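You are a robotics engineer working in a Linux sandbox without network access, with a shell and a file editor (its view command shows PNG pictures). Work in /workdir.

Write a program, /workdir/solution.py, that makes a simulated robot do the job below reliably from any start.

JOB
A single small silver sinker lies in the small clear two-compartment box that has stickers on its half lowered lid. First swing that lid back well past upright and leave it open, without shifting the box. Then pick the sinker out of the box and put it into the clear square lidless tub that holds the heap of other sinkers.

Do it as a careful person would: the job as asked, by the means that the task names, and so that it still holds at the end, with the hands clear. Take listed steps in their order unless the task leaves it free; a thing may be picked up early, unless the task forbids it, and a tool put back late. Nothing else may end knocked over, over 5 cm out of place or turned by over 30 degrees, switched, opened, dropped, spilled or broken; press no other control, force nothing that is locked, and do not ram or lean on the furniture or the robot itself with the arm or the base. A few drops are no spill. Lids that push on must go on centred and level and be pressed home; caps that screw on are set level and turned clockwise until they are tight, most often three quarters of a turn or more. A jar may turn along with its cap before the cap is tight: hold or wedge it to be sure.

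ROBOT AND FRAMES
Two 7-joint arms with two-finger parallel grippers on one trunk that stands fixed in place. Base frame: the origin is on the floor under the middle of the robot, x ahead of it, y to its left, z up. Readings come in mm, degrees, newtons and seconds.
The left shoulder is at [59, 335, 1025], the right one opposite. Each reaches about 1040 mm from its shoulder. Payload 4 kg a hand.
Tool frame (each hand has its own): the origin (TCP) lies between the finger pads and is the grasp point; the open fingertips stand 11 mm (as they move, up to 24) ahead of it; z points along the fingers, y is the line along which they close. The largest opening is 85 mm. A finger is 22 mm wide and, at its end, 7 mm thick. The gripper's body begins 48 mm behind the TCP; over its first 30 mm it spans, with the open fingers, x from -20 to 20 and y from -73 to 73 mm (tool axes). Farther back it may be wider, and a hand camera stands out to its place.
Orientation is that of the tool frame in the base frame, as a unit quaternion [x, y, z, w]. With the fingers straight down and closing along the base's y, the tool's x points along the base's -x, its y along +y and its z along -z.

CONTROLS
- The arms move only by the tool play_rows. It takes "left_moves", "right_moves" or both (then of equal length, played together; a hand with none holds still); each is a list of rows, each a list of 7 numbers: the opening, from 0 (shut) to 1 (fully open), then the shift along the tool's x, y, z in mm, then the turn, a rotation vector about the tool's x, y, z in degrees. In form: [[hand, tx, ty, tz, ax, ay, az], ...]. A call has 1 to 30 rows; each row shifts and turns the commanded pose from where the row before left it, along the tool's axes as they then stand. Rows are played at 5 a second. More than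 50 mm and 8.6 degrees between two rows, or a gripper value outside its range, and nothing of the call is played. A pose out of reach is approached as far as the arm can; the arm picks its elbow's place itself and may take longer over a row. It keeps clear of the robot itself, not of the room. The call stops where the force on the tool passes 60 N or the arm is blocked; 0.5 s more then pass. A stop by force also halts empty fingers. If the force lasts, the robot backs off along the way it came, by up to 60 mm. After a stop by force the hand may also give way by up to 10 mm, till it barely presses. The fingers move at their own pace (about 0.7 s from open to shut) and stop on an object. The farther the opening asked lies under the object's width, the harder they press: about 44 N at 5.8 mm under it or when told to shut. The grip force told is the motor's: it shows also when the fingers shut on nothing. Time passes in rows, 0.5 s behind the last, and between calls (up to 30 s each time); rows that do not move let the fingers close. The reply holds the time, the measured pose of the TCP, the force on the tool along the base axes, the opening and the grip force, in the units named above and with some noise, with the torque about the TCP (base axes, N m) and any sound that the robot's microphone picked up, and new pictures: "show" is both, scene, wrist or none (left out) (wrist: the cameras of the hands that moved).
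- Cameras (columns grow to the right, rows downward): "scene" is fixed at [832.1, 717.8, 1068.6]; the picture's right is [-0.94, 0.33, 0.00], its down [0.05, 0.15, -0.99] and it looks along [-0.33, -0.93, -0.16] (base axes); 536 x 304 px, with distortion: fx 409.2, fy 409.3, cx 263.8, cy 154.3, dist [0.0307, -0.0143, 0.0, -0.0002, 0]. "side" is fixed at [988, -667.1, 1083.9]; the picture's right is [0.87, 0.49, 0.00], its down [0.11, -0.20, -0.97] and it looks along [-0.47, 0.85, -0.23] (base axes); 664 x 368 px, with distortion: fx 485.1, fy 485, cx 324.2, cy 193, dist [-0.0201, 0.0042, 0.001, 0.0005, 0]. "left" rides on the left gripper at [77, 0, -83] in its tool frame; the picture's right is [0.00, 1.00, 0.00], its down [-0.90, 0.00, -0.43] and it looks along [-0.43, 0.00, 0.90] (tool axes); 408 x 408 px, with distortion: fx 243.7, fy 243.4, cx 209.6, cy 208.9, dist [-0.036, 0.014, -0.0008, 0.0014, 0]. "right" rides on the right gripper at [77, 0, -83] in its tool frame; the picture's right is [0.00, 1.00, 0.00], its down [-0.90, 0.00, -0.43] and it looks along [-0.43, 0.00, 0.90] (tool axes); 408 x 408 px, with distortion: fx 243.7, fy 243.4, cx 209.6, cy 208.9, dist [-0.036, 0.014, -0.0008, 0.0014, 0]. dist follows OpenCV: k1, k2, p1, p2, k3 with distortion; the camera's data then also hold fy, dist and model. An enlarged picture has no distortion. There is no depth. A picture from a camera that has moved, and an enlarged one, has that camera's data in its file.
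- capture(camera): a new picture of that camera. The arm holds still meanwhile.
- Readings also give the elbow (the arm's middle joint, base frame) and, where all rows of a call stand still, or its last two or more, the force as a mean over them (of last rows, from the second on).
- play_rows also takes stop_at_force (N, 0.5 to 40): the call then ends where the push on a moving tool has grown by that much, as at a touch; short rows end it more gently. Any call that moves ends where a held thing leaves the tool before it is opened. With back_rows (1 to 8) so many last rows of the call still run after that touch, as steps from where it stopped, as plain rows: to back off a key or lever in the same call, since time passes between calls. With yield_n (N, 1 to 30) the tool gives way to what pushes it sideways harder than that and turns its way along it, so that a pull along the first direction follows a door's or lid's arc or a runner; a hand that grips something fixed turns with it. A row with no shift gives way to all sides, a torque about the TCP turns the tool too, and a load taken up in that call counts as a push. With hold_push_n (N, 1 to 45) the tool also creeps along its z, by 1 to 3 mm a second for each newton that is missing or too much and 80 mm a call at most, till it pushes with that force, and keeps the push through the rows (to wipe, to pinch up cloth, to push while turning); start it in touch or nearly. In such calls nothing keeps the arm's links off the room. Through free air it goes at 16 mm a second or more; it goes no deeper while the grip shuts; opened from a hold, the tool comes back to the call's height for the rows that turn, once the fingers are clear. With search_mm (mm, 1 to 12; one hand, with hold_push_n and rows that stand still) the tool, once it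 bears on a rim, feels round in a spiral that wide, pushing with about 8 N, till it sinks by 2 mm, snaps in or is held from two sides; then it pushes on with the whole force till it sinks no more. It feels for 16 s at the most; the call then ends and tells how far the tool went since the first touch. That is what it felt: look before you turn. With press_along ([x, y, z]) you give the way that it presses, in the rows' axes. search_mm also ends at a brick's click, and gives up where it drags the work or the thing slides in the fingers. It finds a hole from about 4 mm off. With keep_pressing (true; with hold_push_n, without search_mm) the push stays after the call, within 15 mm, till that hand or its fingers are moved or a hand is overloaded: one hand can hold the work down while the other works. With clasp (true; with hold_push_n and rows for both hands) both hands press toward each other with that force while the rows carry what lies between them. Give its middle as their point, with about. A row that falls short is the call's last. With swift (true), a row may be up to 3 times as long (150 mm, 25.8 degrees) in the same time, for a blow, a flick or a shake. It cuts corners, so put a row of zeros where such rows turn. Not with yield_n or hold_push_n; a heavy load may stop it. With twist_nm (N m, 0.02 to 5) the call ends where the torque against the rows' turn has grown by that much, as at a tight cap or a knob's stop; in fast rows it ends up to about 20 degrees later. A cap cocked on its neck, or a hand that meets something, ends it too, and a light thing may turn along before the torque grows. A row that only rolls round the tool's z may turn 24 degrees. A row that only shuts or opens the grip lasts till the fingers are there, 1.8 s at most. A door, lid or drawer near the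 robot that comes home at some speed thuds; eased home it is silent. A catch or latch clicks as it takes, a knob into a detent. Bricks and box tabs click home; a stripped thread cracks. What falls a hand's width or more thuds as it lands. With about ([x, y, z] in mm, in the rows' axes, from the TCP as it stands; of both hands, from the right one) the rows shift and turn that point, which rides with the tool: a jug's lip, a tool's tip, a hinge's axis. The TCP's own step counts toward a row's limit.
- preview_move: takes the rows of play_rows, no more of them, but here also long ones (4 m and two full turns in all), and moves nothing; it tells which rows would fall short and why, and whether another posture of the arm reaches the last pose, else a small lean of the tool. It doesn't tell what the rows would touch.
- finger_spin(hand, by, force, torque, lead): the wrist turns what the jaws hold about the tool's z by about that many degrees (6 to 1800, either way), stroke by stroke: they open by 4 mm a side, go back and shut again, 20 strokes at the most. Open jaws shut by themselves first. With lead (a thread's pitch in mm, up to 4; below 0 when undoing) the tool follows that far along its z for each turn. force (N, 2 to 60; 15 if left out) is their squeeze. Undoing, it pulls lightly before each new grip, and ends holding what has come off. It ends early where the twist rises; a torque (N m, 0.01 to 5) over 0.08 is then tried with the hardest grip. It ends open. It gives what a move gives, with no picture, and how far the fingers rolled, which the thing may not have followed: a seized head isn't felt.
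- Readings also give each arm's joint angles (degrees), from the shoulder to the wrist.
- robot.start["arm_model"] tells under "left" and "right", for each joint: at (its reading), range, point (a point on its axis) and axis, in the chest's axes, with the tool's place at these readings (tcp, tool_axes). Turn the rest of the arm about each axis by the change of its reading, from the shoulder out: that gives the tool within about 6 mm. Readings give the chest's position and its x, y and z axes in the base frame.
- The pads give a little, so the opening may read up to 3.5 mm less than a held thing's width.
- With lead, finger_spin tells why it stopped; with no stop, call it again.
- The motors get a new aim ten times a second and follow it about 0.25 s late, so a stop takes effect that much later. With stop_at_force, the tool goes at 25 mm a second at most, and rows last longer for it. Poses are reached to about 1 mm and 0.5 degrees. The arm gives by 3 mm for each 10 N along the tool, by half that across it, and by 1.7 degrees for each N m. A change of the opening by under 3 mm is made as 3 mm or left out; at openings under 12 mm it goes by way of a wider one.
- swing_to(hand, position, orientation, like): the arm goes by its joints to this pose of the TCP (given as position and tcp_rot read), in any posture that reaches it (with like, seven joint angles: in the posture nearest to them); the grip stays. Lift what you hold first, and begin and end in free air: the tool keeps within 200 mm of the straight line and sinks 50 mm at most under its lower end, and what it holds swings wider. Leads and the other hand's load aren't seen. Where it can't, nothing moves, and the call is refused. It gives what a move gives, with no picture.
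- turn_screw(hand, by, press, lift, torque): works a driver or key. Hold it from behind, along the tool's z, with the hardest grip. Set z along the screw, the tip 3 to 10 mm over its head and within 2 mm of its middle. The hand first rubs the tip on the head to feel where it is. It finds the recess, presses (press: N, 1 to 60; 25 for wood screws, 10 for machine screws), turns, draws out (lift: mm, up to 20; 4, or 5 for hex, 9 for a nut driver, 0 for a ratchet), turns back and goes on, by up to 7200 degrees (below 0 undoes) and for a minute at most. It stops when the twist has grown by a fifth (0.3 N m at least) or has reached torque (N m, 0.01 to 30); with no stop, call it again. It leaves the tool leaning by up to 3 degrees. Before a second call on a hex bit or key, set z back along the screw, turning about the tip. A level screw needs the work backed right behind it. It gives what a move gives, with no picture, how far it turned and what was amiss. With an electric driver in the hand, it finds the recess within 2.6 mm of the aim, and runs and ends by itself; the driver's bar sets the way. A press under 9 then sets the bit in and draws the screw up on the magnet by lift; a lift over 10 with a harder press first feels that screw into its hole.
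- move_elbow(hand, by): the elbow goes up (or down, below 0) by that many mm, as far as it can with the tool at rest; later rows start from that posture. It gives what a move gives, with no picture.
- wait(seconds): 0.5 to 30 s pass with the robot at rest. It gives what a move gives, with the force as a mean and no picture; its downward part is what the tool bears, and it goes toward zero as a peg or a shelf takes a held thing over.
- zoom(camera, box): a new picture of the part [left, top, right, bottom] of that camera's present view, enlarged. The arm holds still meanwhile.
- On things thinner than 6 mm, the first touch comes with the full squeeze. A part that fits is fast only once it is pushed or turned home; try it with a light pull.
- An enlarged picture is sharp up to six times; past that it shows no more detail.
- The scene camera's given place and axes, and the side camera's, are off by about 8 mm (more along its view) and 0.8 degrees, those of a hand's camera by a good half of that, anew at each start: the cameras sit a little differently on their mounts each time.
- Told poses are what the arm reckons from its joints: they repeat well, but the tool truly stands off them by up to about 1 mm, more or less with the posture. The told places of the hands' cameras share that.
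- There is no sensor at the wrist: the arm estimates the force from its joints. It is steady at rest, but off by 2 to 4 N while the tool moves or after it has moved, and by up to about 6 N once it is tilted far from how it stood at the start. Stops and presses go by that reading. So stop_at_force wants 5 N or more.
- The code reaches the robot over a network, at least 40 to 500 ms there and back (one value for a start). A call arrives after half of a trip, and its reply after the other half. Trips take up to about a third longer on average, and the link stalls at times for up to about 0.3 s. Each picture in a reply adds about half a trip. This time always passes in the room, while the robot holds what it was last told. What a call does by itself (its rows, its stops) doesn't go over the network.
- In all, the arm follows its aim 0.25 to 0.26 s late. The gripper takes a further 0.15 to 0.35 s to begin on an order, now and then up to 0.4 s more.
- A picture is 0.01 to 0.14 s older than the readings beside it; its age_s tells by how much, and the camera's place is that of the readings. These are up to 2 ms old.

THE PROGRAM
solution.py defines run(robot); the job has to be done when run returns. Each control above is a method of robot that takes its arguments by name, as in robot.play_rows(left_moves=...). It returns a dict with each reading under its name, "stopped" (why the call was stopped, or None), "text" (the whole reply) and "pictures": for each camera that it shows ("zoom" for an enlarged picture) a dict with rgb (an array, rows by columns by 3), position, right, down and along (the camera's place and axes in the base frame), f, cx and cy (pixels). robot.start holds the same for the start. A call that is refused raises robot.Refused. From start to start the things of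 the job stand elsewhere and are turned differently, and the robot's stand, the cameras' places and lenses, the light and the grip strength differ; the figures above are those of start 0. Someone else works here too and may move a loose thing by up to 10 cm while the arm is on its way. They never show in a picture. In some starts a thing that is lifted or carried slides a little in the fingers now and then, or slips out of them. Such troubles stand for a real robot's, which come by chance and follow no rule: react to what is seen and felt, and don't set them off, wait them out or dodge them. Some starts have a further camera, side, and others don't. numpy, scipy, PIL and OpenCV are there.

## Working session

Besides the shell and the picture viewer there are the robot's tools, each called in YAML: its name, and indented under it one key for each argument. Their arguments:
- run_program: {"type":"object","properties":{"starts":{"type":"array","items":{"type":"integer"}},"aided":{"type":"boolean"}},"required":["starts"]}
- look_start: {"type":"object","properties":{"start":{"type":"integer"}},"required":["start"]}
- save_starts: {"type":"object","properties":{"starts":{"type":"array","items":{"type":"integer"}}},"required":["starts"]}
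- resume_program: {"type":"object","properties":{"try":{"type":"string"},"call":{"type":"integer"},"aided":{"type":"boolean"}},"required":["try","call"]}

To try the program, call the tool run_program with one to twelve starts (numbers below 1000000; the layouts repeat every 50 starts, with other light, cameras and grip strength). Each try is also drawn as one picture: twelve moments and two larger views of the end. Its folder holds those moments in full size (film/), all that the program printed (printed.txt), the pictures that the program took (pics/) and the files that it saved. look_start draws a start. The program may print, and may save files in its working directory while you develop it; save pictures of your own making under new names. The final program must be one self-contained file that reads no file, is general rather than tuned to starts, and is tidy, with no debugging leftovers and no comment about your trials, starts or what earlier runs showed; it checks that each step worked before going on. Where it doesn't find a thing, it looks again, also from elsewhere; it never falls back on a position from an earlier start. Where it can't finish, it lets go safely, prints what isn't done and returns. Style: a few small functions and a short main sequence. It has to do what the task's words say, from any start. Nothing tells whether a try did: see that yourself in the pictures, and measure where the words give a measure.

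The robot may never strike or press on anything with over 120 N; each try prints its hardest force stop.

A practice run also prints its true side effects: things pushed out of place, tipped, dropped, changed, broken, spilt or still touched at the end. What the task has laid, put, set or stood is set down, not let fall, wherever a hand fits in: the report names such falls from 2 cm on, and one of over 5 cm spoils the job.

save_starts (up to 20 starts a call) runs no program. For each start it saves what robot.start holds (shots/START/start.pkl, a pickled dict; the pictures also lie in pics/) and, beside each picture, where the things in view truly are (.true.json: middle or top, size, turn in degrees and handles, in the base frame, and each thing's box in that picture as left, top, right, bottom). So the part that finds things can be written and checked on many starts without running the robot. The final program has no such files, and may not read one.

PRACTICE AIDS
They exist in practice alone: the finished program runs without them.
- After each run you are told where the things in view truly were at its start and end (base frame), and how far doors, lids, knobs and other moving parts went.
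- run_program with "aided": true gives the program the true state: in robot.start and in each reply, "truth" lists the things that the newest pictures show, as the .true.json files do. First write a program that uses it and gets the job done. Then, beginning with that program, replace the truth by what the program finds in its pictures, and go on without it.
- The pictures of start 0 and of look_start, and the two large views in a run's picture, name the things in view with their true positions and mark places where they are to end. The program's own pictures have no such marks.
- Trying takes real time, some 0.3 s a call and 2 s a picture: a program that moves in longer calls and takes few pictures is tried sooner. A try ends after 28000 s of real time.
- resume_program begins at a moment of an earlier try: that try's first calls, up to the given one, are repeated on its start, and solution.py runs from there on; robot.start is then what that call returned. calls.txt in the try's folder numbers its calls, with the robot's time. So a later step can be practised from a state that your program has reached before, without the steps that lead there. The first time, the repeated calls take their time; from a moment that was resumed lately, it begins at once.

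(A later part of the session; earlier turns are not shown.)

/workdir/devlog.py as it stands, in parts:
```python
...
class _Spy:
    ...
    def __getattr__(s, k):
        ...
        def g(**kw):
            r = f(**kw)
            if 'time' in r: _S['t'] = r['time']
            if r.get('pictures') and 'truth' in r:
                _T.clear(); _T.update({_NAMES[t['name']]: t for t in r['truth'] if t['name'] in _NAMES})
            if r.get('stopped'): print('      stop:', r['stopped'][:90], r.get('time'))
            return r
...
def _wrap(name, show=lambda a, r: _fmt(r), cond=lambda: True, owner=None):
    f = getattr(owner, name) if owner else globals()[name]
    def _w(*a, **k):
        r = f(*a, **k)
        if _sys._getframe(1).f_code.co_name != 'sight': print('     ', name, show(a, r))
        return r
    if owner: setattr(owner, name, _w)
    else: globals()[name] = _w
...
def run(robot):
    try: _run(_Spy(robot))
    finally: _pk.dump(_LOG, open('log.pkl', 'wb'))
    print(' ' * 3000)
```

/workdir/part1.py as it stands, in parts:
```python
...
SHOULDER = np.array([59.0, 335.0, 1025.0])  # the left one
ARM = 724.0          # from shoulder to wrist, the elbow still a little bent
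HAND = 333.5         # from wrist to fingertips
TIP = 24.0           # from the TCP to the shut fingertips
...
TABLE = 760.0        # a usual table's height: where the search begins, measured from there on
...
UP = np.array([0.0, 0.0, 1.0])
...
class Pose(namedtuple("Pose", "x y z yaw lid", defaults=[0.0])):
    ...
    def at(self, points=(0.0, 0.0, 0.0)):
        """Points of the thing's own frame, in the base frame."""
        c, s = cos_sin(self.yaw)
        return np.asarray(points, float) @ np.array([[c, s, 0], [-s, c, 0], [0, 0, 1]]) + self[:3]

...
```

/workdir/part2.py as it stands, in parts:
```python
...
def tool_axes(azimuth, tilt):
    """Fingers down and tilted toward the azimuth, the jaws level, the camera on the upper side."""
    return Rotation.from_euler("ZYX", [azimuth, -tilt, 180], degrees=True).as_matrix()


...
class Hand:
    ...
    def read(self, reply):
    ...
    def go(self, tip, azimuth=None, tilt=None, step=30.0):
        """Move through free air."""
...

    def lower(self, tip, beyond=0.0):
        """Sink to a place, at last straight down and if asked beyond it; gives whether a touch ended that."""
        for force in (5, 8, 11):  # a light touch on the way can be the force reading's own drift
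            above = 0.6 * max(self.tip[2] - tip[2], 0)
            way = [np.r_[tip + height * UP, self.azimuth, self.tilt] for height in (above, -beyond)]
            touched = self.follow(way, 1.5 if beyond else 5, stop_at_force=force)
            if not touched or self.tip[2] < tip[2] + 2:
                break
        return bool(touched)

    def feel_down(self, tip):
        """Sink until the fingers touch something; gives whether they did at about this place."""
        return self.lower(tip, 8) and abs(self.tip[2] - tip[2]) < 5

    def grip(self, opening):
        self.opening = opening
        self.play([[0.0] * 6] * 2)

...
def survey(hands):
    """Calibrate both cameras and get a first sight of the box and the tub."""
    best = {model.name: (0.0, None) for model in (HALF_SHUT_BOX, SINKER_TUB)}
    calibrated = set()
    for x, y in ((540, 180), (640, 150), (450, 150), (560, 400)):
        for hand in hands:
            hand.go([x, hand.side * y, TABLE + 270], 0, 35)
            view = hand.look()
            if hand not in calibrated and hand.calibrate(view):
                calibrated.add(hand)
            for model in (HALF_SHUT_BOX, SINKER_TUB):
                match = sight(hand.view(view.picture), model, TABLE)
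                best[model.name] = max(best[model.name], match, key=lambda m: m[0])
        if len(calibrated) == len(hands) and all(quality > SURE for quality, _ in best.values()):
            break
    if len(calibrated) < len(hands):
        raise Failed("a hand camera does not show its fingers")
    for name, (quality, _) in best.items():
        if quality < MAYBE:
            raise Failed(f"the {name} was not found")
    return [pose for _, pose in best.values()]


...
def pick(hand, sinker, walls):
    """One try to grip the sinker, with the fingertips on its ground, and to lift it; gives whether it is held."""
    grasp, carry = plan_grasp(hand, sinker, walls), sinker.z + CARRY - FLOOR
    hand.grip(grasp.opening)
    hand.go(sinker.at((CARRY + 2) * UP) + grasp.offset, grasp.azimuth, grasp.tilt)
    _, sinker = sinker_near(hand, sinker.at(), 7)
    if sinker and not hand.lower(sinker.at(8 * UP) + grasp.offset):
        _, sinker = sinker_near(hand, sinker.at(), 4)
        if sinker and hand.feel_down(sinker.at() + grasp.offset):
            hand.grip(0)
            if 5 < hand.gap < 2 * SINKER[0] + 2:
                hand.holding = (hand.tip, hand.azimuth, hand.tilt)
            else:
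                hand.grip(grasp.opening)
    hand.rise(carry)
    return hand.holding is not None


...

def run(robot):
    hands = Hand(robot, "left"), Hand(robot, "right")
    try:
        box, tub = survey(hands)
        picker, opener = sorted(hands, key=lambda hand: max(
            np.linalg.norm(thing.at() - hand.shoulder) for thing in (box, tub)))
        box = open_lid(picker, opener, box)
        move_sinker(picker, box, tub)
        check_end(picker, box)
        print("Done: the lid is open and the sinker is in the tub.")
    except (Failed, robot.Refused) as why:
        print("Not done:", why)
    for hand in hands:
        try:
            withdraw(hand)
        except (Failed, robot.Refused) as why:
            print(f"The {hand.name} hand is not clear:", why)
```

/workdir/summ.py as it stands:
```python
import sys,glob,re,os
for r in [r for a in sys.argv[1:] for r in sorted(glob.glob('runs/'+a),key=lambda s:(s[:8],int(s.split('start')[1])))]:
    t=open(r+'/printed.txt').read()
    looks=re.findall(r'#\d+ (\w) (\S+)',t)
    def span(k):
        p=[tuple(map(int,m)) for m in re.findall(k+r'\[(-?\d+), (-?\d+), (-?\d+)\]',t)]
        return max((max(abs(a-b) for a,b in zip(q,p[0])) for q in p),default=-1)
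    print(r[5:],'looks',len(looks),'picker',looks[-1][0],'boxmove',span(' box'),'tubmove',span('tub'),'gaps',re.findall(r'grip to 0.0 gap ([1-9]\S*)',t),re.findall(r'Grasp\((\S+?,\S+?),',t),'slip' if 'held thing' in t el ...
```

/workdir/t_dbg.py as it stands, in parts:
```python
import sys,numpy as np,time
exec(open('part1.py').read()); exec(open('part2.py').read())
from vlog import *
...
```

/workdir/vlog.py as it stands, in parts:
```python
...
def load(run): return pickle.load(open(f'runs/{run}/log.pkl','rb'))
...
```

run_program:
  starts: [13,20,21,22,23,24,25,26,27,28,29,30]
  aided: true

```text
start 13: the program ran to its end; ended at 118 s after 64 calls; force stops 0; side effects: none; picture: runs/010_start13/film.png
truly, at the start (base frame, mm): labelled sorting box lid middle [767.0, 70.0, 826.0], turned to 44.9 degrees (shut 0.0, open 182.0); spare sinker middle [750.0, 37.0, 767.0], turned -90.0 degrees; sinker tub middle [693.0, -263.0, 778.0], turned 177.0 degrees; sinker middle [662.0, -259.0, 767.0], turned 159.0 degrees; sinker middle [664.0, -239.0, 767.0], turned -22.0 degrees; sinker middle [669.0, -228.0, 767.0], turned 160.0 degrees; sinker middle [671.0, -251.0, 767.0], turned -15.0 degrees; sinker middle [670.0, -271.0, 767.0], turned -18.0 degrees; sinker middle [672.0, -281.0, 767.0], turned 10.0 degrees; sinker middle [677.0, -216.0, 767.0], turned -101.0 degrees; sinker middle [676.0, -289.0, 767.0], turned 30.0 degrees; sinker middle [682.0, -241.0, 767.0], turned 173.0 degrees; sinker middle [685.0, -253.0, 767.0], turned -92.0 degrees; sinker middle [689.0, -221.0, 767.0], turned -31.0 degrees; sinker middle [690.0, -274.0, 767.0], turned 162.0 degrees; sinker middle [692.0, -232.0, 767.0], turned -9.0 degrees
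truly, at the end (base frame, mm): labelled sorting box lid middle [836.0, 69.0, 803.0], turned to 157.0 degrees (shut 0.0, open 182.0); spare sinker middle [694.0, -269.0, 767.0], turned 169.0 degrees; sinker tub middle [693.0, -263.0, 778.0], turned 177.0 degrees; sinker middle [662.0, -259.0, 767.0], turned 159.0 degrees; sinker middle [672.0, -281.0, 767.0], turned 10.0 degrees; sinker middle [670.0, -271.0, 767.0], turned -18.0 degrees; sinker middle [676.0, -289.0, 767.0], turned 30.0 degrees; sinker middle [664.0, -239.0, 767.0], turned -22.0 degrees; sinker middle [685.0, -308.0, 767.0], turned 166.0 degrees; sinker middle [671.0, -251.0, 767.0], turned -15.0 degrees; sinker middle [688.0, -296.0, 767.0], turned -33.0 degrees; sinker middle [669.0, -228.0, 767.0], turned 160.0 degrees; sinker middle [689.0, -277.0, 767.0], turned 164.0 degrees; sinker middle [698.0, -307.0, 767.0], turned -113.0 degrees; sinker middle [685.0, -253.0, 767.0], turned -92.0 degrees; sinker middle [695.0, -284.0, 767.0], turned 14.0 degrees
truly, parts that move: labelled sorting box lid turns from 0 (shut) to 182 (open) degrees: 44.9 at the start, 44.9 to 157 on the way, 157 at the end

start 20: the program ran to its end; ended at 116 s after 64 calls; force stops 0; side effects: none; picture: runs/010_start20/film.png
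truly, at the start (base frame, mm): labelled sorting box lid middle [817.0, 70.0, 826.0], turned to 44.9 degrees (shut 0.0, open 182.0); sinker tub middle [797.0, -138.0, 778.0], turned -28.0 degrees; labelled sorting box middle [799.0, 70.0, 775.0], turned -90.0 degrees
truly, at the end (base frame, mm): labelled sorting box lid middle [893.0, 71.0, 803.0], turned to 157.7 degrees (shut 0.0, open 182.0); spare sinker middle [798.0, -141.0, 767.0], turned -166.0 degrees; sinker tub middle [797.0, -138.0, 778.0], turned -28.0 degrees; sinker middle [759.0, -164.0, 767.0], turned -102.0 degrees; sinker middle [772.0, -182.0, 767.0], turned 1.0 degrees; sinker middle [769.0, -171.0, 767.0], turned -154.0 degrees; sinker middle [754.0, -146.0, 767.0], turned -103.0 degrees; sinker middle [766.0, -149.0, 767.0], turned 40.0 degrees
truly, parts that move: labelled sorting box lid turns from 0 (shut) to 182 (open) degrees: 44.9 at the start, 44.9 to 157.7 on the way, 157.7 at the end

start 21: the program ran to its end; ended at 130 s after 65 calls; force stops 0; side effects: none; picture: runs/010_start21/film.png
truly, at the start (base frame, mm): labelled sorting box lid middle [817.0, 70.0, 826.0], turned to 44.9 degrees (shut 0.0, open 182.0); spare sinker middle [800.0, 37.0, 767.0], turned -90.0 degrees; sinker tub middle [800.0, -155.0, 778.0], turned 102.0 degrees
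truly, at the end (base frame, mm): labelled sorting box lid middle [889.0, 68.0, 804.0], turned to 155.6 degrees (shut 0.0, open 182.0); spare sinker middle [794.0, -145.0, 767.0], turned -125.0 degrees; sinker tub middle [800.0, -155.0, 778.0], turned 102.0 degrees; sinker middle [759.0, -183.0, 767.0], turned 141.0 degrees; sinker middle [759.0, -172.0, 767.0], turned 172.0 degrees; sinker middle [755.0, -160.0, 767.0], turned 91.0 degrees; sinker middle [774.0, -194.0, 767.0], turned -25.0 degrees; sinker middle [787.0, -203.0, 767.0], turned -10.0 degrees; sinker middle [767.0, -159.0, 767.0], turned -108.0 degrees; sinker middle [781.0, -185.0, 767.0], turned -2.0 degrees; sinker middle [777.0, -171.0, 767.0], turned 114.0 degrees
truly, parts that move: labelled sorting box lid turns from 0 (shut) to 182 (open) degrees: 44.9 at the start, 44.9 to 155.6 on the way, 155.6 at the end

start 22: the program ran to its end; ended at 9 s after 3 calls; force stops 0; side effects: none; picture: runs/010_start22/film.png
truly, at the start (base frame, mm): labelled sorting box lid middle [767.0, 120.0, 826.0], turned to 44.9 degrees (shut 0.0, open 182.0); spare sinker middle [750.0, 87.0, 767.0], turned -90.0 degrees; sinker tub middle [658.0, -78.0, 778.0], turned -33.0 degrees; sinker middle [618.0, -101.0, 767.0], turned -107.0 degrees; sinker middle [615.0, -83.0, 767.0], turned -108.0 degrees; sinker middle [626.0, -86.0, 767.0], turned 35.0 degrees; sinker middle [632.0, -97.0, 767.0], turned -4.0 degrees; sinker middle [623.0, -69.0, 767.0], turned 149.0 degrees; sinker middle [641.0, -117.0, 767.0], turned 119.0 degrees; sinker middle [644.0, -106.0, 767.0], turned 142.0 degrees; sinker middle [649.0, -127.0, 767.0], turned 50.0 degrees; sinker middle [628.0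, -61.0, 767.0], turned 156.0 degrees; sinker middle [623.0, -51.0, 767.0], turned -156.0 degrees; sinker middle [640.0, -85.0, 767.0], turned 89.0 degrees; sinker middle [639.0, -67.0, 767.0], turned -91.0 degrees; sinker middle [636.0, -50.0, 767.0], turned -72.0 degrees
truly, at the end (base frame, mm): labelled sorting box lid middle [767.0, 120.0, 826.0], turned to 44.9 degrees (shut 0.0, open 182.0); spare sinker middle [750.0, 87.0, 767.0], turned -90.0 degrees; sinker tub middle [658.0, -78.0, 778.0], turned -33.0 degrees; sinker middle [629.0, -119.0, 767.0], turned -4.0 degrees; sinker middle [649.0, -127.0, 767.0], turned 50.0 degrees; sinker middle [627.0, -109.0, 767.0], turned -159.0 degrees; sinker middle [618.0, -101.0, 767.0], turned -107.0 degrees; sinker middle [641.0, -117.0, 767.0], turned 119.0 degrees; labelled sorting box middle [749.0, 120.0, 775.0], turned -90.0 degrees; sinker middle [662.0, -121.0, 767.0], turned -50.0 degrees; sinker middle [644.0, -106.0, 767.0], turned 142.0 degrees; sinker middle [632.0, -97.0, 767.0], turned -4.0 degrees; sinker middle [615.0, -83.0, 767.0], turned -108.0 degrees; sinker middle [626.0, -86.0, 767.0], turned 35.0 degrees; sinker middle [657.0, -103.0, 767.0], turned -36.0 degrees; sinker middle [671.0, -113.0, 767.0], turned 128.0 degrees
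truly, parts that move: labelled sorting box lid turns from 0 (shut) to 182 (open) degrees: 44.9 at the start, 44.9 to 44.9 on the way, 44.9 at the end

start 23: the program ran to its end; ended at 140 s after 67 calls; force stops 0; side effects: none; picture: runs/010_start23/film.png
truly, at the start (base frame, mm): labelled sorting box lid middle [767.0, 120.0, 826.0], turned to 44.9 degrees (shut 0.0, open 182.0); spare sinker middle [750.0, 87.0, 767.0], turned -90.0 degrees; sinker tub middle [661.0, -245.0, 778.0], turned -12.0 degrees; sinker middle [623.0, -213.0, 767.0], turned -124.0 degrees; sinker middle [619.0, -232.0, 767.0], turned -135.0 degrees; sinker middle [636.0, -205.0, 767.0], turned -140.0 degrees; sinker middle [631.0, -226.0, 767.0], turned -52.0 degrees; sinker middle [627.0, -240.0, 767.0], turned 177.0 degrees; sinker middle [641.0, -215.0, 767.0], turned -116.0 degrees; sinker middle [625.0, -249.0, 767.0], turned 170.0 degrees; sinker middle [653.0, -197.0, 767.0], turned 27.0 degrees; sinker middle [622.0, -264.0, 767.0], turned -88.0 degrees; sinker middle [640.0, -241.0, 767.0], turned -71.0 degrees; sinker middle [656.0, -217.0, 767.0], turned 0.0 degrees; sinker middle [650.0, -234.0, 767.0], turned -111.0 degrees; sinker middle [663.0, -201.0, 767.0], turned 58.0 degrees
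truly, at the end (base frame, mm): labelled sorting box lid middle [838.0, 118.0, 805.0], turned to 155.2 degrees (shut 0.0, open 182.0); spare sinker middle [676.0, -241.0, 767.0], turned 70.0 degrees; sinker tub middle [661.0, -245.0, 778.0], turned -12.0 degrees; sinker middle [622.0, -264.0, 767.0], turned -88.0 degrees; sinker middle [631.0, -280.0, 767.0], turned -87.0 degrees; sinker middle [625.0, -249.0, 767.0], turned 170.0 degrees; sinker middle [634.0, -264.0, 767.0], turned 55.0 degrees; sinker middle [619.0, -232.0, 767.0], turned -135.0 degrees; sinker middle [643.0, -284.0, 767.0], turned -139.0 degrees; sinker middle [648.0, -294.0, 767.0], turned 17.0 degrees; sinker middle [627.0, -240.0, 767.0], turned 177.0 degrees; sinker middle [643.0, -272.0, 767.0], turned 16.0 degrees; sinker middle [646.0, -258.0, 767.0], turned 109.0 degrees; sinker middle [640.0, -241.0, 767.0], turned -71.0 degrees; sinker middle [631.0, -226.0, 767.0], turned -52.0 degrees; sinker middle [659.0, -287.0, 767.0], turned 140.0 degrees
truly, parts that move: labelled sorting box lid turns from 0 (shut) to 182 (open) degrees: 44.9 at the start, 44.9 to 155.2 on the way, 155.2 at the end; pliers handle turns from 0 (shut) to 28 (open) degrees: 0 at the start, 0 to 0 on the way, 0 at the end

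start 24: the program ran to its end; ended at 123 s after 65 calls; force stops 0; side effects: none; picture: runs/010_start24/film.png
truly, at the start (base frame, mm): labelled sorting box lid middle [767.0, 70.0, 826.0], turned to 44.9 degrees (shut 0.0, open 182.0); sinker tub middle [734.0, -236.0, 778.0], turned -52.0 degrees; labelled sorting box middle [749.0, 70.0, 775.0], turned -90.0 degrees
truly, at the end (base frame, mm): labelled sorting box lid middle [844.0, 69.0, 803.0], turned to 157.4 degrees (shut 0.0, open 182.0); spare sinker middle [741.0, -238.0, 767.0], turned 180.0 degrees; sinker tub middle [734.0, -236.0, 778.0], turned -52.0 degrees; sinker middle [693.0, -266.0, 767.0], turned -23.0 degrees; sinker middle [689.0, -244.0, 767.0], turned -126.0 degrees; sinker middle [695.0, -255.0, 767.0], turned -178.0 degrees; sinker middle [705.0, -267.0, 767.0], turned 100.0 degrees; sinker middle [709.0, -279.0, 767.0], turned 30.0 degrees; sinker middle [692.0, -226.0, 767.0], turned -127.0 degrees; sinker middle [703.0, -246.0, 767.0], turned -23.0 degrees; sinker middle [701.0, -233.0, 767.0], turned 16.0 degrees; sinker middle [711.0, -258.0, 767.0], turned 123.0 degrees; sinker middle [724.0, -278.0, 767.0], turned -69.0 degrees; sinker middle [704.0, -216.0, 767.0], turned 130.0 degrees; sinker middle [714.0, -236.0, 767.0], turned 70.0 degrees; sinker middle [725.0, -259.0, 767.0], turned -55.0 degrees
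truly, parts that move: labelled sorting box lid turns from 0 (shut) to 182 (open) degrees: 44.9 at the start, 44.9 to 157.4 on the way, 157.4 at the end

start 25: the program ran to its end; ended at 122 s after 65 calls; force stops 0; side effects: none; picture: runs/010_start25/film.png
truly, at the start (base frame, mm): labelled sorting box lid middle [767.0, 70.0, 826.0], turned to 44.9 degrees (shut 0.0, open 182.0); sinker tub middle [763.0, -150.0, 778.0], turned -75.0 degrees; labelled sorting box middle [749.0, 70.0, 775.0], turned -90.0 degrees
truly, at the end (base frame, mm): labelled sorting box lid middle [837.0, 70.0, 803.0], turned to 157.0 degrees (shut 0.0, open 182.0); spare sinker middle [768.0, -151.0, 767.0], turned -104.0 degrees; sinker tub middle [763.0, -150.0, 778.0], turned -75.0 degrees; sinker middle [723.0, -179.0, 767.0], turned 7.0 degrees; sinker middle [714.0, -161.0, 767.0], turned -46.0 degrees; sinker middle [724.0, -167.0, 767.0], turned 76.0 degrees; sinker middle [737.0, -184.0, 767.0], turned -92.0 degrees; sinker middle [720.0, -152.0, 767.0], turned 158.0 degrees; sinker middle [734.0, -161.0, 767.0], turned 99.0 degrees; sinker middle [718.0, -139.0, 767.0], turned -150.0 degrees; sinker middle [749.0, -185.0, 767.0], turned 85.0 degrees; sinker middle [731.0, -146.0, 767.0], turned -47.0 degrees; sinker middle [745.0, -167.0, 767.0], turned -79.0 degrees; sinker middle [758.0, -175.0, 767.0], turned 93.0 degrees; sinker middle [734.0, -134.0, 767.0], turned -8.0 degrees; sinker middle [728.0, -124.0, 767.0], turned -151.0 degrees
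truly, parts that move: labelled sorting box lid turns from 0 (shut) to 182 (open) degrees: 44.9 at the start, 44.9 to 157 on the way, 157 at the end; pliers handle turns from 0 (shut) to 28 (open) degrees: 0 at the start, 0 to 0 on the way, 0 at the end; swivel box lid turns from 0 (shut) to 182 (open) degrees: -0 at the start, -0 to -0 on the way, -0 at the end

start 26: the program ran to its end; ended at 123 s after 65 calls; force stops 0; side effects: none; picture: runs/010_start26/film.png
truly, at the start (base frame, mm): labelled sorting box lid middle [767.0, 120.0, 826.0], turned to 44.9 degrees (shut 0.0, open 182.0); spare sinker middle [750.0, 87.0, 767.0], turned -90.0 degrees; sinker tub middle [738.0, -251.0, 778.0], turned -168.0 degrees; labelled sorting box middle [749.0, 120.0, 775.0], turned -90.0 degrees
truly, at the end (base frame, mm): labelled sorting box lid middle [840.0, 119.0, 803.0], turned to 157.2 degrees (shut 0.0, open 182.0); spare sinker middle [738.0, -256.0, 767.0], turned 117.0 degrees; sinker tub middle [738.0, -251.0, 778.0], turned -168.0 degrees; sinker middle [707.0, -256.0, 767.0], turned 174.0 degrees; sinker middle [704.0, -236.0, 767.0], turned -7.0 degrees; sinker middle [717.0, -265.0, 767.0], turned -2.0 degrees; sinker middle [714.0, -245.0, 767.0], turned 1.0 degrees; sinker middle [722.0, -274.0, 767.0], turned 25.0 degrees; sinker middle [705.0, -223.0, 767.0], turned 175.0 degrees; sinker middle [729.0, -280.0, 767.0], turned 45.0 degrees; sinker middle [711.0, -210.0, 767.0], turned -86.0 degrees; sinker middle [721.0, -233.0, 767.0], turned -171.0 degrees; sinker middle [728.0, -243.0, 767.0], turned -76.0 degrees; sinker middle [742.0, -296.0, 767.0], turned -179.0 degrees; sinker middle [742.0, -284.0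, 767.0], turned -18.0 degrees; sinker middle [738.0, -266.0, 767.0], turned 179.0 degrees
truly, parts that move: labelled sorting box lid turns from 0 (shut) to 182 (open) degrees: 44.9 at the start, 44.9 to 157.2 on the way, 157.2 at the end; pliers handle turns from 0 (shut) to 28 (open) degrees: 0 at the start, 0 to 0 on the way, 0 at the end; swivel box lid turns from 0 (shut) to 182 (open) degrees: -0 at the start, -0 to -0 on the way, -0 at the end; scale tare button slides from 0 (shut) to 2 (open) mm: -0 at the start, -0 to -0 on the way, -0 at the end

start 27: the program ran to its end; ended at 118 s after 64 calls; force stops 0; side effects: none; picture: runs/010_start27/film.png
truly, at the start (base frame, mm): labelled sorting box lid middle [767.0, 70.0, 826.0], turned to 44.9 degrees (shut 0.0, open 182.0); spare sinker middle [750.0, 37.0, 767.0], turned -90.0 degrees; sinker tub middle [647.0, -261.0, 778.0], turned -106.0 degrees; sinker middle [599.0, -245.0, 767.0], turned -77.0 degrees; sinker middle [609.0, -241.0, 767.0], turned 128.0 degrees; sinker middle [605.0, -256.0, 767.0], turned 46.0 degrees; sinker middle [614.0, -229.0, 767.0], turned 180.0 degrees; sinker middle [607.0, -277.0, 767.0], turned -123.0 degrees; sinker middle [616.0, -255.0, 767.0], turned 68.0 degrees; sinker middle [621.0, -242.0, 767.0], turned -77.0 degrees; sinker middle [630.0, -233.0, 767.0], turned -38.0 degrees; sinker middle [623.0, -267.0, 767.0], turned -109.0 degrees; sinker middle [617.0, -284.0, 767.0], turned 55.0 degrees; sinker middle [635.0, -245.0, 767.0], turned 16.0 degrees; sinker middle [645.0, -225.0, 767.0], turned 76.0 degrees; sinker middle [635.0, -267.0, 767.0], turned -14.0 degrees
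truly, at the end (base frame, mm): labelled sorting box lid middle [844.0, 69.0, 804.0], turned to 155.7 degrees (shut 0.0, open 182.0); spare sinker middle [653.0, -261.0, 767.0], turned -118.0 degrees; sinker tub middle [647.0, -261.0, 778.0], turned -106.0 degrees; sinker middle [598.0, -266.0, 767.0], turned -24.0 degrees; sinker middle [607.0, -277.0, 767.0], turned -123.0 degrees; sinker middle [617.0, -284.0, 767.0], turned 55.0 degrees; sinker middle [605.0, -256.0, 767.0], turned 46.0 degrees; sinker middle [599.0, -245.0, 767.0], turned -77.0 degrees; sinker middle [616.0, -255.0, 767.0], turned 68.0 degrees; sinker middle [623.0, -267.0, 767.0], turned -109.0 degrees; sinker middle [609.0, -241.0, 767.0], turned 128.0 degrees; sinker middle [630.0, -280.0, 767.0], turned 63.0 degrees; sinker middle [637.0, -290.0, 767.0], turned -124.0 degrees; sinker middle [621.0, -242.0, 767.0], turned -77.0 degrees; sinker middle [614.0, -229.0, 767.0], turned 180.0 degrees; sinker middle [635.0, -267.0, 767.0], turned -14.0 degrees
truly, parts that move: labelled sorting box lid turns from 0 (shut) to 182 (open) degrees: 44.9 at the start, 44.9 to 155.7 on the way, 155.7 at the end; pliers handle turns from 0 (shut) to 28 (open) degrees: 0 at the start, 0 to 0 on the way, 0 at the end

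start 28: the program ran to its end; ended at 133 s after 64 calls; force stops 0; side effects: none; picture: runs/010_start28/film.png
truly, at the start (base frame, mm): labelled sorting box lid middle [767.0, 20.0, 826.0], turned to 44.9 degrees (shut 0.0, open 182.0); spare sinker middle [750.0, -13.0, 767.0], turned -90.0 degrees; sinker tub middle [658.0, -346.0, 778.0], turned 159.0 degrees; sinker middle [630.0, -333.0, 767.0], turned 141.0 degrees; sinker middle [638.0, -314.0, 767.0], turned -41.0 degrees; sinker middle [646.0, -305.0, 767.0], turned 142.0 degrees; sinker middle [633.0, -346.0, 767.0], turned -36.0 degrees; sinker middle [641.0, -328.0, 767.0], turned -33.0 degrees; sinker middle [632.0, -356.0, 767.0], turned -9.0 degrees; sinker middle [634.0, -365.0, 767.0], turned 11.0 degrees; sinker middle [658.0, -297.0, 767.0], turned -119.0 degrees; sinker middle [654.0, -322.0, 767.0], turned 155.0 degrees; sinker middle [654.0, -334.0, 767.0], turned -110.0 degrees; sinker middle [667.0, -305.0, 767.0], turned -50.0 degrees; sinker middle [652.0, -356.0, 767.0], turned 144.0 degrees; sinker middle [667.0, -316.0, 767.0], turned -27.0 degrees
truly, at the end (base frame, mm): labelled sorting box lid middle [839.0, 19.0, 804.0], turned to 156.1 degrees (shut 0.0, open 182.0); spare sinker middle [665.0, -350.0, 767.0], turned -167.0 degrees; sinker tub middle [658.0, -346.0, 778.0], turned 159.0 degrees; sinker middle [630.0, -333.0, 767.0], turned 141.0 degrees; sinker middle [632.0, -356.0, 767.0], turned -9.0 degrees; sinker middle [633.0, -346.0, 767.0], turned -36.0 degrees; sinker middle [634.0, -365.0, 767.0], turned 11.0 degrees; sinker middle [638.0, -314.0, 767.0], turned -41.0 degrees; sinker middle [641.0, -328.0, 767.0], turned -33.0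 degrees; sinker middle [637.0, -386.0, 767.0], turned 147.0 degrees; sinker middle [643.0, -376.0, 767.0], turned -51.0 degrees; sinker middle [646.0, -305.0, 767.0], turned 142.0 degrees; sinker middle [652.0, -356.0, 767.0], turned 144.0 degrees; sinker middle [653.0, -334.0, 767.0], turned -110.0 degrees; sinker middle [654.0, -322.0, 767.0], turned 155.0 degrees; sinker middle [653.0, -366.0, 767.0], turned -4.0 degrees
truly, parts that move: labelled sorting box lid turns from 0 (shut) to 182 (open) degrees: 44.9 at the start, 44.9 to 156.1 on the way, 156.1 at the end; pliers handle turns from 0 (shut) to 28 (open) degrees: 0 at the start, 0 to 0 on the way, 0 at the end

start 29: the program ran to its end; ended at 147 s after 65 calls; force stops 0; side effects: none; picture: runs/010_start29/film.png
truly, at the start (base frame, mm): labelled sorting box lid middle [767.0, 120.0, 826.0], turned to 44.9 degrees (shut 0.0, open 182.0); sinker tub middle [722.0, -158.0, 778.0], turned 77.0 degrees; sinker middle [674.0, -166.0, 767.0], turned 116.0 degrees; sinker middle [678.0, -156.0, 767.0], turned 147.0 degrees; sinker middle [679.0, -143.0, 767.0], turned 66.0 degrees; sinker middle [682.0, -183.0, 767.0], turned -50.0 degrees; sinker middle [690.0, -196.0, 767.0], turned -35.0 degrees; sinker middle [691.0, -148.0, 767.0], turned -133.0 degrees; sinker middle [692.0, -177.0, 767.0], turned -27.0 degrees; sinker middle [694.0, -163.0, 767.0], turned 89.0 degrees; sinker middle [699.0, -137.0, 767.0], turned -70.0 degrees; sinker middle [701.0, -156.0, 767.0], turned -86.0 degrees; sinker middle [703.0, -188.0, 767.0], turned 38.0 degrees; sinker middle [709.0, -200.0, 767.0], turned -46.0 degrees; sinker middle [710.0, -169.0, 767.0], turned -21.0 degrees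; sinker middle [708.0, -134.0, 767.0], turned -90.0 degrees
truly, at the end (base frame, mm): labelled sorting box lid middle [840.0, 120.0, 802.0], turned to 158.3 degrees (shut 0.0, open 182.0); spare sinker middle [730.0, -169.0, 767.0], turned -1.0 degrees; sinker tub middle [722.0, -158.0, 778.0], turned 77.0 degrees; sinker middle [690.0, -196.0, 767.0], turned -35.0 degrees; sinker middle [682.0, -183.0, 767.0], turned -50.0 degrees; sinker middle [674.0, -166.0, 767.0], turned 116.0 degrees; sinker middle [692.0, -177.0, 767.0], turned -27.0 degrees; sinker middle [709.0, -200.0, 767.0], turned -46.0 degrees; sinker middle [678.0, -156.0, 767.0], turned 147.0 degrees; sinker middle [703.0, -188.0, 767.0], turned 38.0 degrees; sinker middle [694.0, -163.0, 767.0], turned 89.0 degrees; sinker middle [679.0, -143.0, 767.0], turned 66.0 degrees; sinker middle [716.0, -192.0, 767.0], turned -94.0 degrees; sinker middle [691.0, -148.0, 767.0], turned -133.0 degrees; sinker middle [725.0, -194.0, 767.0], turned -101.0 degrees; sinker middle [701.0, -156.0, 767.0], turned -86.0 degrees
truly, parts that move: labelled sorting box lid turns from 0 (shut) to 182 (open) degrees: 44.9 at the start, 44.8 to 158.3 on the way, 158.3 at the end; pliers handle turns from 0 (shut) to 28 (open) degrees: 0 at the start, 0 to 0 on the way, 0 at the end

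start 30: the program ran to its end; ended at 122 s after 64 calls; force stops 0; side effects: none; picture: runs/010_start30/film.png
truly, at the start (base frame, mm): labelled sorting box lid middle [767.0, 70.0, 826.0], turned to 44.9 degrees (shut 0.0, open 182.0); sinker tub middle [727.0, -77.0, 778.0], turned 5.0 degrees; sinker middle [683.0, -78.0, 767.0], turned -118.0 degrees; sinker middle [681.0, -58.0, 767.0], turned -107.0 degrees; sinker middle [694.0, -91.0, 767.0], turned -173.0 degrees; sinker middle [693.0, -82.0, 767.0], turned -166.0 degrees; sinker middle [693.0, -68.0, 767.0], turned -34.0 degrees; sinker middle [709.0, -119.0, 767.0], turned -69.0 degrees; sinker middle [707.0, -103.0, 767.0], turned 73.0 degrees; sinker middle [691.0, -46.0, 767.0], turned -122.0 degrees; sinker middle [706.0, -80.0, 767.0], turned -53.0 degrees; sinker middle [699.0, -55.0, 767.0], turned -99.0 degrees; sinker middle [718.0, -108.0, 767.0], turned 34.0 degrees; sinker middle [717.0, -94.0, 767.0], turned 127.0 degrees; sinker middle [722.0, -120.0, 767.0], turned -121.0 degrees; sinker middle [714.0, -69.0, 767.0], turned -93.0 degrees
truly, at the end (base frame, mm): labelled sorting box lid middle [842.0, 71.0, 803.0], turned to 156.9 degrees (shut 0.0, open 182.0); spare sinker middle [729.0, -74.0, 767.0], turned -49.0 degrees; sinker tub middle [727.0, -77.0, 778.0], turned 5.0 degrees; sinker middle [696.0, -107.0, 767.0], turned -70.0 degrees; sinker middle [709.0, -119.0, 767.0], turned -69.0 degrees; sinker middle [694.0, -91.0, 767.0], turned -173.0 degrees; sinker middle [722.0, -120.0, 767.0], turned -121.0 degrees; sinker middle [707.0, -103.0, 767.0], turned 73.0 degrees; sinker middle [730.0, -127.0, 767.0], turned 34.0 degrees; sinker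 middle [683.0, -78.0, 767.0], turned -118.0 degrees; sinker middle [718.0, -108.0, 767.0], turned 34.0 degrees; sinker middle [693.0, -82.0, 767.0], turned -166.0 degrees; sinker middle [715.0, -95.0, 767.0], turned 127.0 degrees; sinker middle [738.0, -118.0, 767.0], turned 157.0 degrees; sinker middle [706.0, -80.0, 767.0], turned -53.0 degrees; sinker middle [693.0, -68.0, 767.0], turned -34.0 degrees
truly, parts that move: labelled sorting box lid turns from 0 (shut) to 182 (open) degrees: 44.9 at the start, 44.9 to 156.9 on the way, 156.9 at the end
```

```bash
cd /workdir && python summ.py '010_start2[013-9]' '010_start13' '010_start30'; grep -v '^\s*$' runs/010_start22/printed.txt; cat runs/010_start22/calls.txt; for r in runs/010*; do echo ${r:9} $(grep -E 'feel_down|grip to 0.0 gap [1-9]' $r/printed.txt | sed 's/ \+/ /g; s/feel_down//') $(grep -o ' box\[[^]]*\]' $r/printed.txt | uniq | tr -d '\n' | sed 's/box//g; s/, 775//g'); done; python - <<'EOF'
import pickle
s=pickle.load(open('/workdir/shots/22/start.pkl','rb'))
print(s['text'][:900])
EOF
```

```text
010_start20 looks 14 picker r boxmove 3 tubmove 0 gaps ['8.5'] ['70,30']  ['Done']
010_start21 looks 14 picker r boxmove 1 tubmove 0 gaps ['7.6'] ['70,29']  ['Done']
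010_start23 looks 14 picker r boxmove 1 tubmove 0 gaps ['7.6'] ['80,27']  ['Done']
010_start24 looks 14 picker r boxmove 4 tubmove 0 gaps ['7.3'] ['80,20']  ['Done']
010_start25 looks 14 picker r boxmove 3 tubmove 0 gaps ['7.1'] ['80,21']  ['Done']
010_start26 looks 14 picker r boxmove 1 tubmove 0 gaps ['7.2'] ['80,28']  ['Done']
010_start27 looks 14 picker r boxmove 5 tubmove 0 gaps ['7.2'] ['80,21']  ['Done']
010_start28 looks 14 picker r boxmove 1 tubmove 0 gaps ['7.3'] ['80,15']  ['Done']
010_start29 looks 14 picker l boxmove 1 tubmove 0 gaps ['7.0'] ['-80,8']  ['Done']
010_start13 looks 14 picker r boxmove 3 tubmove 0 gaps ['7.3'] ['80,21']  ['Done']
010_start30 looks 14 picker l boxmove 2 tubmove 0 gaps ['7.0'] ['-80,13']  ['Done']
Not done: the left hand could not get to [ 540.  180. 1030.]
The left hand is not clear: the left hand could not get to [ 479.  335. 1025.]
1 2.0 s play_rows
2 2.8 s play_rows
3 8.6 s play_rows
start13 True off [ 1.1 0.3 -0.5] at [706.7 34.6 790. ] True off [ 0.2 -0.1 -1.2] at [749.6 35.1 763.2] grip to 0.0 gap 7.3 edge [749.4 35.3 763.4] [749, 70] [750, 71] [749, 70] [746, 70]
start20 True off [ 0.4 0.2 -0.9] at [757.4 34. 789.9] True off [ 1. 0.2 -1.8] at [803.6 35.2 762.9] grip to 0.0 gap 8.5 edge [802.9 35.2 763.1] [799, 70] [801, 70] [800, 70] [802, 69]
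start21 True off [ 0.4 0.6 -0.8] at [755.9 34.8 790.9] True off [ 0. 0.2 -1. ] at [801. 34.6 764. ] grip to 0.0 gap 7.6 edge [800.9 34.6 764.1] [799, 70] [800, 70] [799, 69]
start22
start23 True off [ 0.3 0.5 -2. ] at [706.3 84.1 789.9] True off [-0.1 0.4 -1. ] at [749.2 84.9 762.9] grip to 0.0 gap 7.6 edge [748.5 84.1 763.1] [749, 120] [750, 120] [749, 119] [748, 119]
start24 True off [ 0.9 0.8 -0.5] at [705.5 34. 788.5] True off [ 0.6 0.1 -0.4] at [749. 33.2 761.6] grip to 0.0 gap 7.3 edge [748.5 33.3 761.8] [749, 70] [750, 70] [749, 69] [753, 68]
start25 True off [ 0.3 0.8 -1. ] at [704.7 32.9 789. ] True off [ 0.5 -0.4 -1.1] at [750. 33.8 762.2] grip to 0.0 gap 7.1 edge [749.4 33.6 762.4] [749, 70] [750, 70] [749, 70] [746, 71]
start26 True off [ 0.4 0.3 -0.6] at [708.2 83.3 789.7] True off [ 0.9 0.3 -0.7] at [751. 85.7 763.3] grip to 0.0 gap 7.2 edge [750.9 85.7 763.4] [749, 120] [750, 120] [749, 120]
start27 True off [ 0.2 0. -1.7] at [707.7 33.4 791. ] True off [ 0.9 -0.1 -1.7] at [750.7 33.6 764.3] grip to 0.0 gap 7.2 edge [750.6 33.7 764.4] [749, 70] [750, 70] [749, 69] [754, 69]
start28 True off [ 0.6 0. -0.5] at [706.2 -17. 789.8] True off [ 0.5 -0.5 -0.4] at [748.8 -17.1 763. ] grip to 0.0 gap 7.3 edge [748.9 -17.2 763.2] [749, 20] [750, 20] [749, 20] [748, 20]
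start29 True off [ 0.6 0.2 -1. ] at [707.3 158.3 789.4] True off [ 0.5 0.4 -0.4] at [750.3 96.2 763.3] grip to 0.0 gap 7.0 edge [750.2 96.1 763.4] [749, 120] [750, 119] [749, 120]
start30 True off [ 0.2 0.2 -1.5] at [706.4 104.7 790. ] True off [ 0. -0.1 -1.6] at [749.3 41.6 763.3] grip to 0.0 gap 7.0 edge [749.1 41.6 763.4] [749, 70] [751, 70] [749, 70] [751, 71]
time: 0.0
left_position: [513.2, 348.6, 1032.9]
left_tcp_rot: [0.001, 1.0, 0.0, 0.0]
left_contact_force: [0.0, 0.0, 0.0]
left_ft_torque: [0.0, 0.0, 0.0]
left_finger_gap: 85.2
left_grip_force: 0.0
left_joint angles: [36.0, 28.6, 61.8, 84.9, -25.3, 81.5, -153.4]
left_elbow: [232.0, 216.0, 1391.0]
right_position: [431.1, -160.2, 1072.8]
right_tcp_rot: [0.0, 1.0, 0.0, 0.0]
right_contact_force: [0.0, 0.0, 0.0]
right_ft_torque: [0.0, 0.0, 0.0]
right_finger_gap: 85.2
right_grip_force: 0.0
right_joint angles: [-6.4, 18.1, -42.6, 84.9, 12.3, 81.8, 143.4]
right_elbow: [184.9, -350.9, 1426.2]
chest position: [-0.0, 0.0, 1024.9]
chest axes: [[1.0, -0.0002, 0.0], [0.0002, 1.0, 0.0], [0.0, 0.0, 1.0]]
```

```bash
cd /workdir && python - <<'EOF'
import pickle,numpy as np
np.set_printoptions(suppress=True,precision=0,linewidth=200)
for k in range(35):
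    s=pickle.load(open(f'/workdir/shots/{k}/start.pkl','rb'))
    if k==0: print([x for x in s if 'joint' in x], s['arm_model']['left'].keys() if isinstance(s['arm_model']['left'],dict) else type(s['arm_model']['left']))
    print(k,np.array(s['left_position']),np.array(s['left_joint angles']),np.array(s['right_position']),np.array(s['right_joint angles']))
print(s['arm_model']['left'])
EOF
```

```text
['left_joint angles', 'right_joint angles'] dict_keys(['at', 'range', 'point', 'axis', 'slides', 'tcp', 'tool_axes'])
0 [ 414.  200. 1084.] [-10.  12. -38.  89.   8.  82. 152.] [ 436. -146. 1072.] [ -2.  19. -40.  83.  12.  82. 142.]
1 [ 500.  212. 1059.] [-18.  29. -55.  78.  24.  85. 144.] [ 516. -169. 1020.] [ -5.  31. -42.  78.  20.  79. 144.]
2 [ 457.  295. 1036.] [-41.  27. -70.  92.  26.  79. 148.] [ 423. -182. 1068.] [-14.  17. -48.  88.  12.  80. 145.]
3 [ 420.  186. 1121.] [  3.  12. -23.  81.   4.  89. 154.] [ 433. -154. 1083.] [ -4.  18. -41.  83.  12.  84. 143.]
4 [ 516.  172. 1026.] [ -6.  31. -43.  77.  21.  80. 144.] [ 494. -227. 1067.] [-24.  31. -64.  78.  28.  87. 142.]
5 [ 476.  262. 1036.] [-20.  21. -41.  88.  14.  76. 157.] [ 517. -168. 1032.] [ -4.  30. -41.  76.  20.  81. 144.]
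6 [ 496.  223. 1037.] [-20.  29. -54.  82.  23.  81. 145.] [ 479. -258. 1045.] [-32.  30. -67.  86.  28.  83. 144.]
7 [ 498.  218. 1021.] [ -8.  24. -34.  84.  14.  75. 153.] [ 419. -188. 1103.] [-16.  16. -50.  84.  12.  86. 146.]
8 [ 467.  277. 1031.] [-39.  34. -77.  90.  33.  83. 140.] [ 435. -148. 1070.] [ -5.  20. -43.  84.  13.  82. 141.]
9 [ 399.  229. 1106.] [  0.   6. -19.  89.   2.  85. 161.] [ 522. -152. 1016.] [ -1.  32. -38.  76.  19.  79. 143.]
10 [ 478.  258. 1068.] [-23.  22. -48.  83.  16.  82. 155.] [ 441. -129. 1117.] [  6.  19. -33.  73.  10.  90. 143.]
11 [ 408.  212. 1108.] [-35.  21. -75.  86.  20.  89. 140.] [ 440. -134. 1046.] [  1.  21. -37.  86.  13.  78. 141.]
12 [ 481.  252. 1017.] [ -8.  20. -25.  90.   9.  72. 161.] [ 500. -213. 1013.] [-18.  31. -54.  84.  26.  78. 142.]
13 [ 516.  169. 1034.] [ -4.  30. -39.  76.  18.  81. 146.] [ 484. -247. 1056.] [-28.  29. -65.  83.  26.  84. 144.]
14 [ 433.  156. 1082.] [-15.  23. -60.  83.  20.  86. 135.] [ 482. -251. 1058.] [-32.  34. -76.  83.  33.  88. 138.]
15 [ 425.  177. 1122.] [ -3.  14. -34.  79.   8.  89. 150.] [ 501. -210. 1050.] [-16.  28. -50.  79.  22.  83. 146.]
16 [ 430.  162. 1077.] [-10.  19. -47.  84.  14.  83. 142.] [ 432. -159. 1076.] [ -7.  18. -44.  84.  13.  82. 143.]
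17 [ 477.  260. 1064.] [-26.  23. -52.  84.  18.  82. 153.] [ 434. -152. 1116.] [ -1.  17. -38.  77.  11.  89. 144.]
18 [ 514.  177. 1034.] [ -9.  32. -48.  77.  23.  82. 142.] [ 473. -268. 1020.] [-36.  33. -72.  90.  32.  80. 140.]
19 [ 428.  169. 1099.] [-18.  22. -61.  82.  19.  88. 138.] [ 502. -208. 1057.] [-16.  28. -51.  78.  22.  84. 146.]
20 [ 496.  222. 1054.] [ -6.  22. -30.  80.  11.  80. 156.] [ 434. -150. 1097.] [  2.  17. -32.  80.   9.  86. 146.]
21 [ 413.  202. 1108.] [-33.  26. -82.  84.  26.  92. 133.] [ 410. -206. 1107.] [-32.  20. -73.  85.  20.  89. 140.]
22 [ 513.  349. 1033.] [  36.   29.   62.   85.  -25.   82. -153.] [ 431. -160. 1073.] [ -6.  18. -43.  85.  12.  82. 143.]
23 [ 499.  215. 1041.] [-15.  27. -47.  81.  20.  80. 148.] [ 516. -170. 1019.] [ -6.  31. -42.  78.  20.  79. 144.]
24 [ 486.  243. 1056.] [ -4.  19. -22.  83.   7.  79. 162.] [ 408. -212. 1117.] [-34.  20. -75.  84.  19.  90. 141.]
25 [ 523.  241. 1034.] [-23.  34. -59.  78.  29.  84. 145.] [ 411. -207. 1103.] [-32.  21. -73.  86.  20.  88. 140.]
26 [ 493.  228. 1012.] [ -8.  24. -32.  87.  13.  73. 155.] [ 436. -147. 1086.] [ -3.  19. -41.  81.  12.  84. 142.]
27 [ 509.  192. 1050.] [-11.  29. -47.  76.  21.  83. 145.] [ 419. -190. 1071.] [-16.  16. -49.  89.  12.  80. 146.]
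28 [ 448.  105. 1062.] [ 12.  21. -26.  79.   9.  81. 142.] [ 470. -272. 1015.] [-37.  34. -74.  92.  33.  80. 140.]
29 [ 415.  200. 1121.] [  3.  10. -21.  83.   4.  88. 156.] [ 426. -174. 1094.] [-15.  18. -52.  83.  14.  86. 142.]
30 [ 416.  197. 1106.] [-27.  19. -67.  84.  18.  88. 141.] [ 433. -154. 1064.] [ -6.  19. -43.  86.  13.  80. 142.]
31 [ 479.  257. 1060.] [ -7.  18. -24.  84.   7.  80. 163.] [ 501. -210. 1028.] [-18.  31. -55.  82.  25.  80. 142.]
32 [ 519.  352. 1070.] [  36.   30.   67.   78.  -27.   89. -152.] [ 520. -156. 1016.] [ -3.  32. -41.  77.  20.  79. 143.]
33 [ 440.  134. 1081.] [  6.  18. -30.  81.   9.  83. 144.] [ 412. -204. 1121.] [-32.  22. -76.  82.  21.  92. 138.]
34 [ 423.  183. 1092.] [ -1.  13. -30.  85.   6.  84. 151.] [ 498. -218. 1016.] [-22.  33. -61.  85.  29.  79. 140.]
{'at': [-1.2, 12.97, -29.63, 85.05, 6.42, 83.65, 151.44], 'range': [[-175.0, 175.0], [-126.0, 126.0], [-175.0, 175.0], [2.0, 145.0], [-175.0, 175.0], [-117.0, 117.0], [-175.0, 175.0]], 'point': [[60.0, 330.0, -128.4], [59.9, 335.4, 0.0], [107.0, 342.7, 205.0], [151.2, 338.1, 410.7], [330.3, 233.6, 388.5], [422.7, 183.2, 376.8], [422.7, 183.1, 209.3]], 'axis': [[0.0, 0.0, -1.0], [-0.0209, 0.9998, 0.0], [0.2244, 0.0047, 0.9745], [0.4635, 0.8791, -0.111], [0.8734, -0.4744, -0.1102], [0.4773, 0.8787, 0.0002], [0.0004, 0.0, -1.0]], 'slides': [False, False, False, False, False, False, False], 'tcp': [422.8, 183.1, 67.3], 'tool_axes': [[-1.0, -0.0008, -0.0004], [-0.0008, 1.0, 0.0], [0.0004, 0.0, -1.0]]}
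```

```bash
cd /workdir && python - <<'EOF'
p=open('part1.py').read()
def rep(a,b):
    global p
    assert p.count(a)==1,a
    p=p.replace(a,b)
rep("ARM = 724.0 ","POSTURE = [-10, 25, -45, 80, 20, 85, 145]  # either arm's joints at work, the elbow up\nARM = 724.0 ")
open('part1.py','w').write(p)
p=open('part2.py').read()
rep('''    def lower(self''','''    def swing(self, tip, azimuth, tilt):
        """Go to a pose high over the table and into the working posture, whatever the arm's posture was."""
        axes = tool_axes(azimuth, tilt)
        self.read(self.robot.swing_to(hand=self.name, position=(tip - TIP * axes[:, 2]).tolist(),
                                      orientation=Rotation.from_matrix(axes).as_quat().tolist(), like=POSTURE))

    def lower(self''')
rep("            hand.go([x, hand.side * y, TABLE + 270], 0, 35)","            hand.swing([x, hand.side * y, TABLE + 270], 0, 35)")
rep('''    def grip(self''','''    def ease_off(self):
        """Lift the fingers by a hair from what they touch, so that they don't drag it as they shut."""
        touch = self.tip[2]
        for _ in range(6):
            if self.tip[2] < touch + 0.3:
                self.go(self.tip + 0.3 * UP)

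    def grip(self''')
rep('''sinker.at() + grasp.offset):
            hand.grip(0)''','''sinker.at() + grasp.offset):
            hand.ease_off()
            hand.grip(0)''')
open('part2.py','w').write(p)
p=open('devlog.py').read()
rep("            if 'time' in r: _S['t'] = r['time']\n","""            if 'time' in r: _S['t'] = r['time']
            for h in ('left', 'right'):
                if h + '_joint angles' in r: _S.setdefault(h, []).append(r[h + '_joint angles'])
""")
rep("    print(' ' * 3000)","    for h in ('left', 'right'): print('joints', h, np.min(_S[h][1:], 0), np.max(_S[h][1:], 0))\n    print(' ' * 3000)")
rep("def run(robot):","_wrap('ease_off', lambda a, r: a[0].edge, owner=Hand)\ndef run(robot):")
open('devlog.py','w').write(p)
EOF
cat part1.py part2.py devlog.py > solution.py; python -c "import solution"
```

```text
(no output)
```

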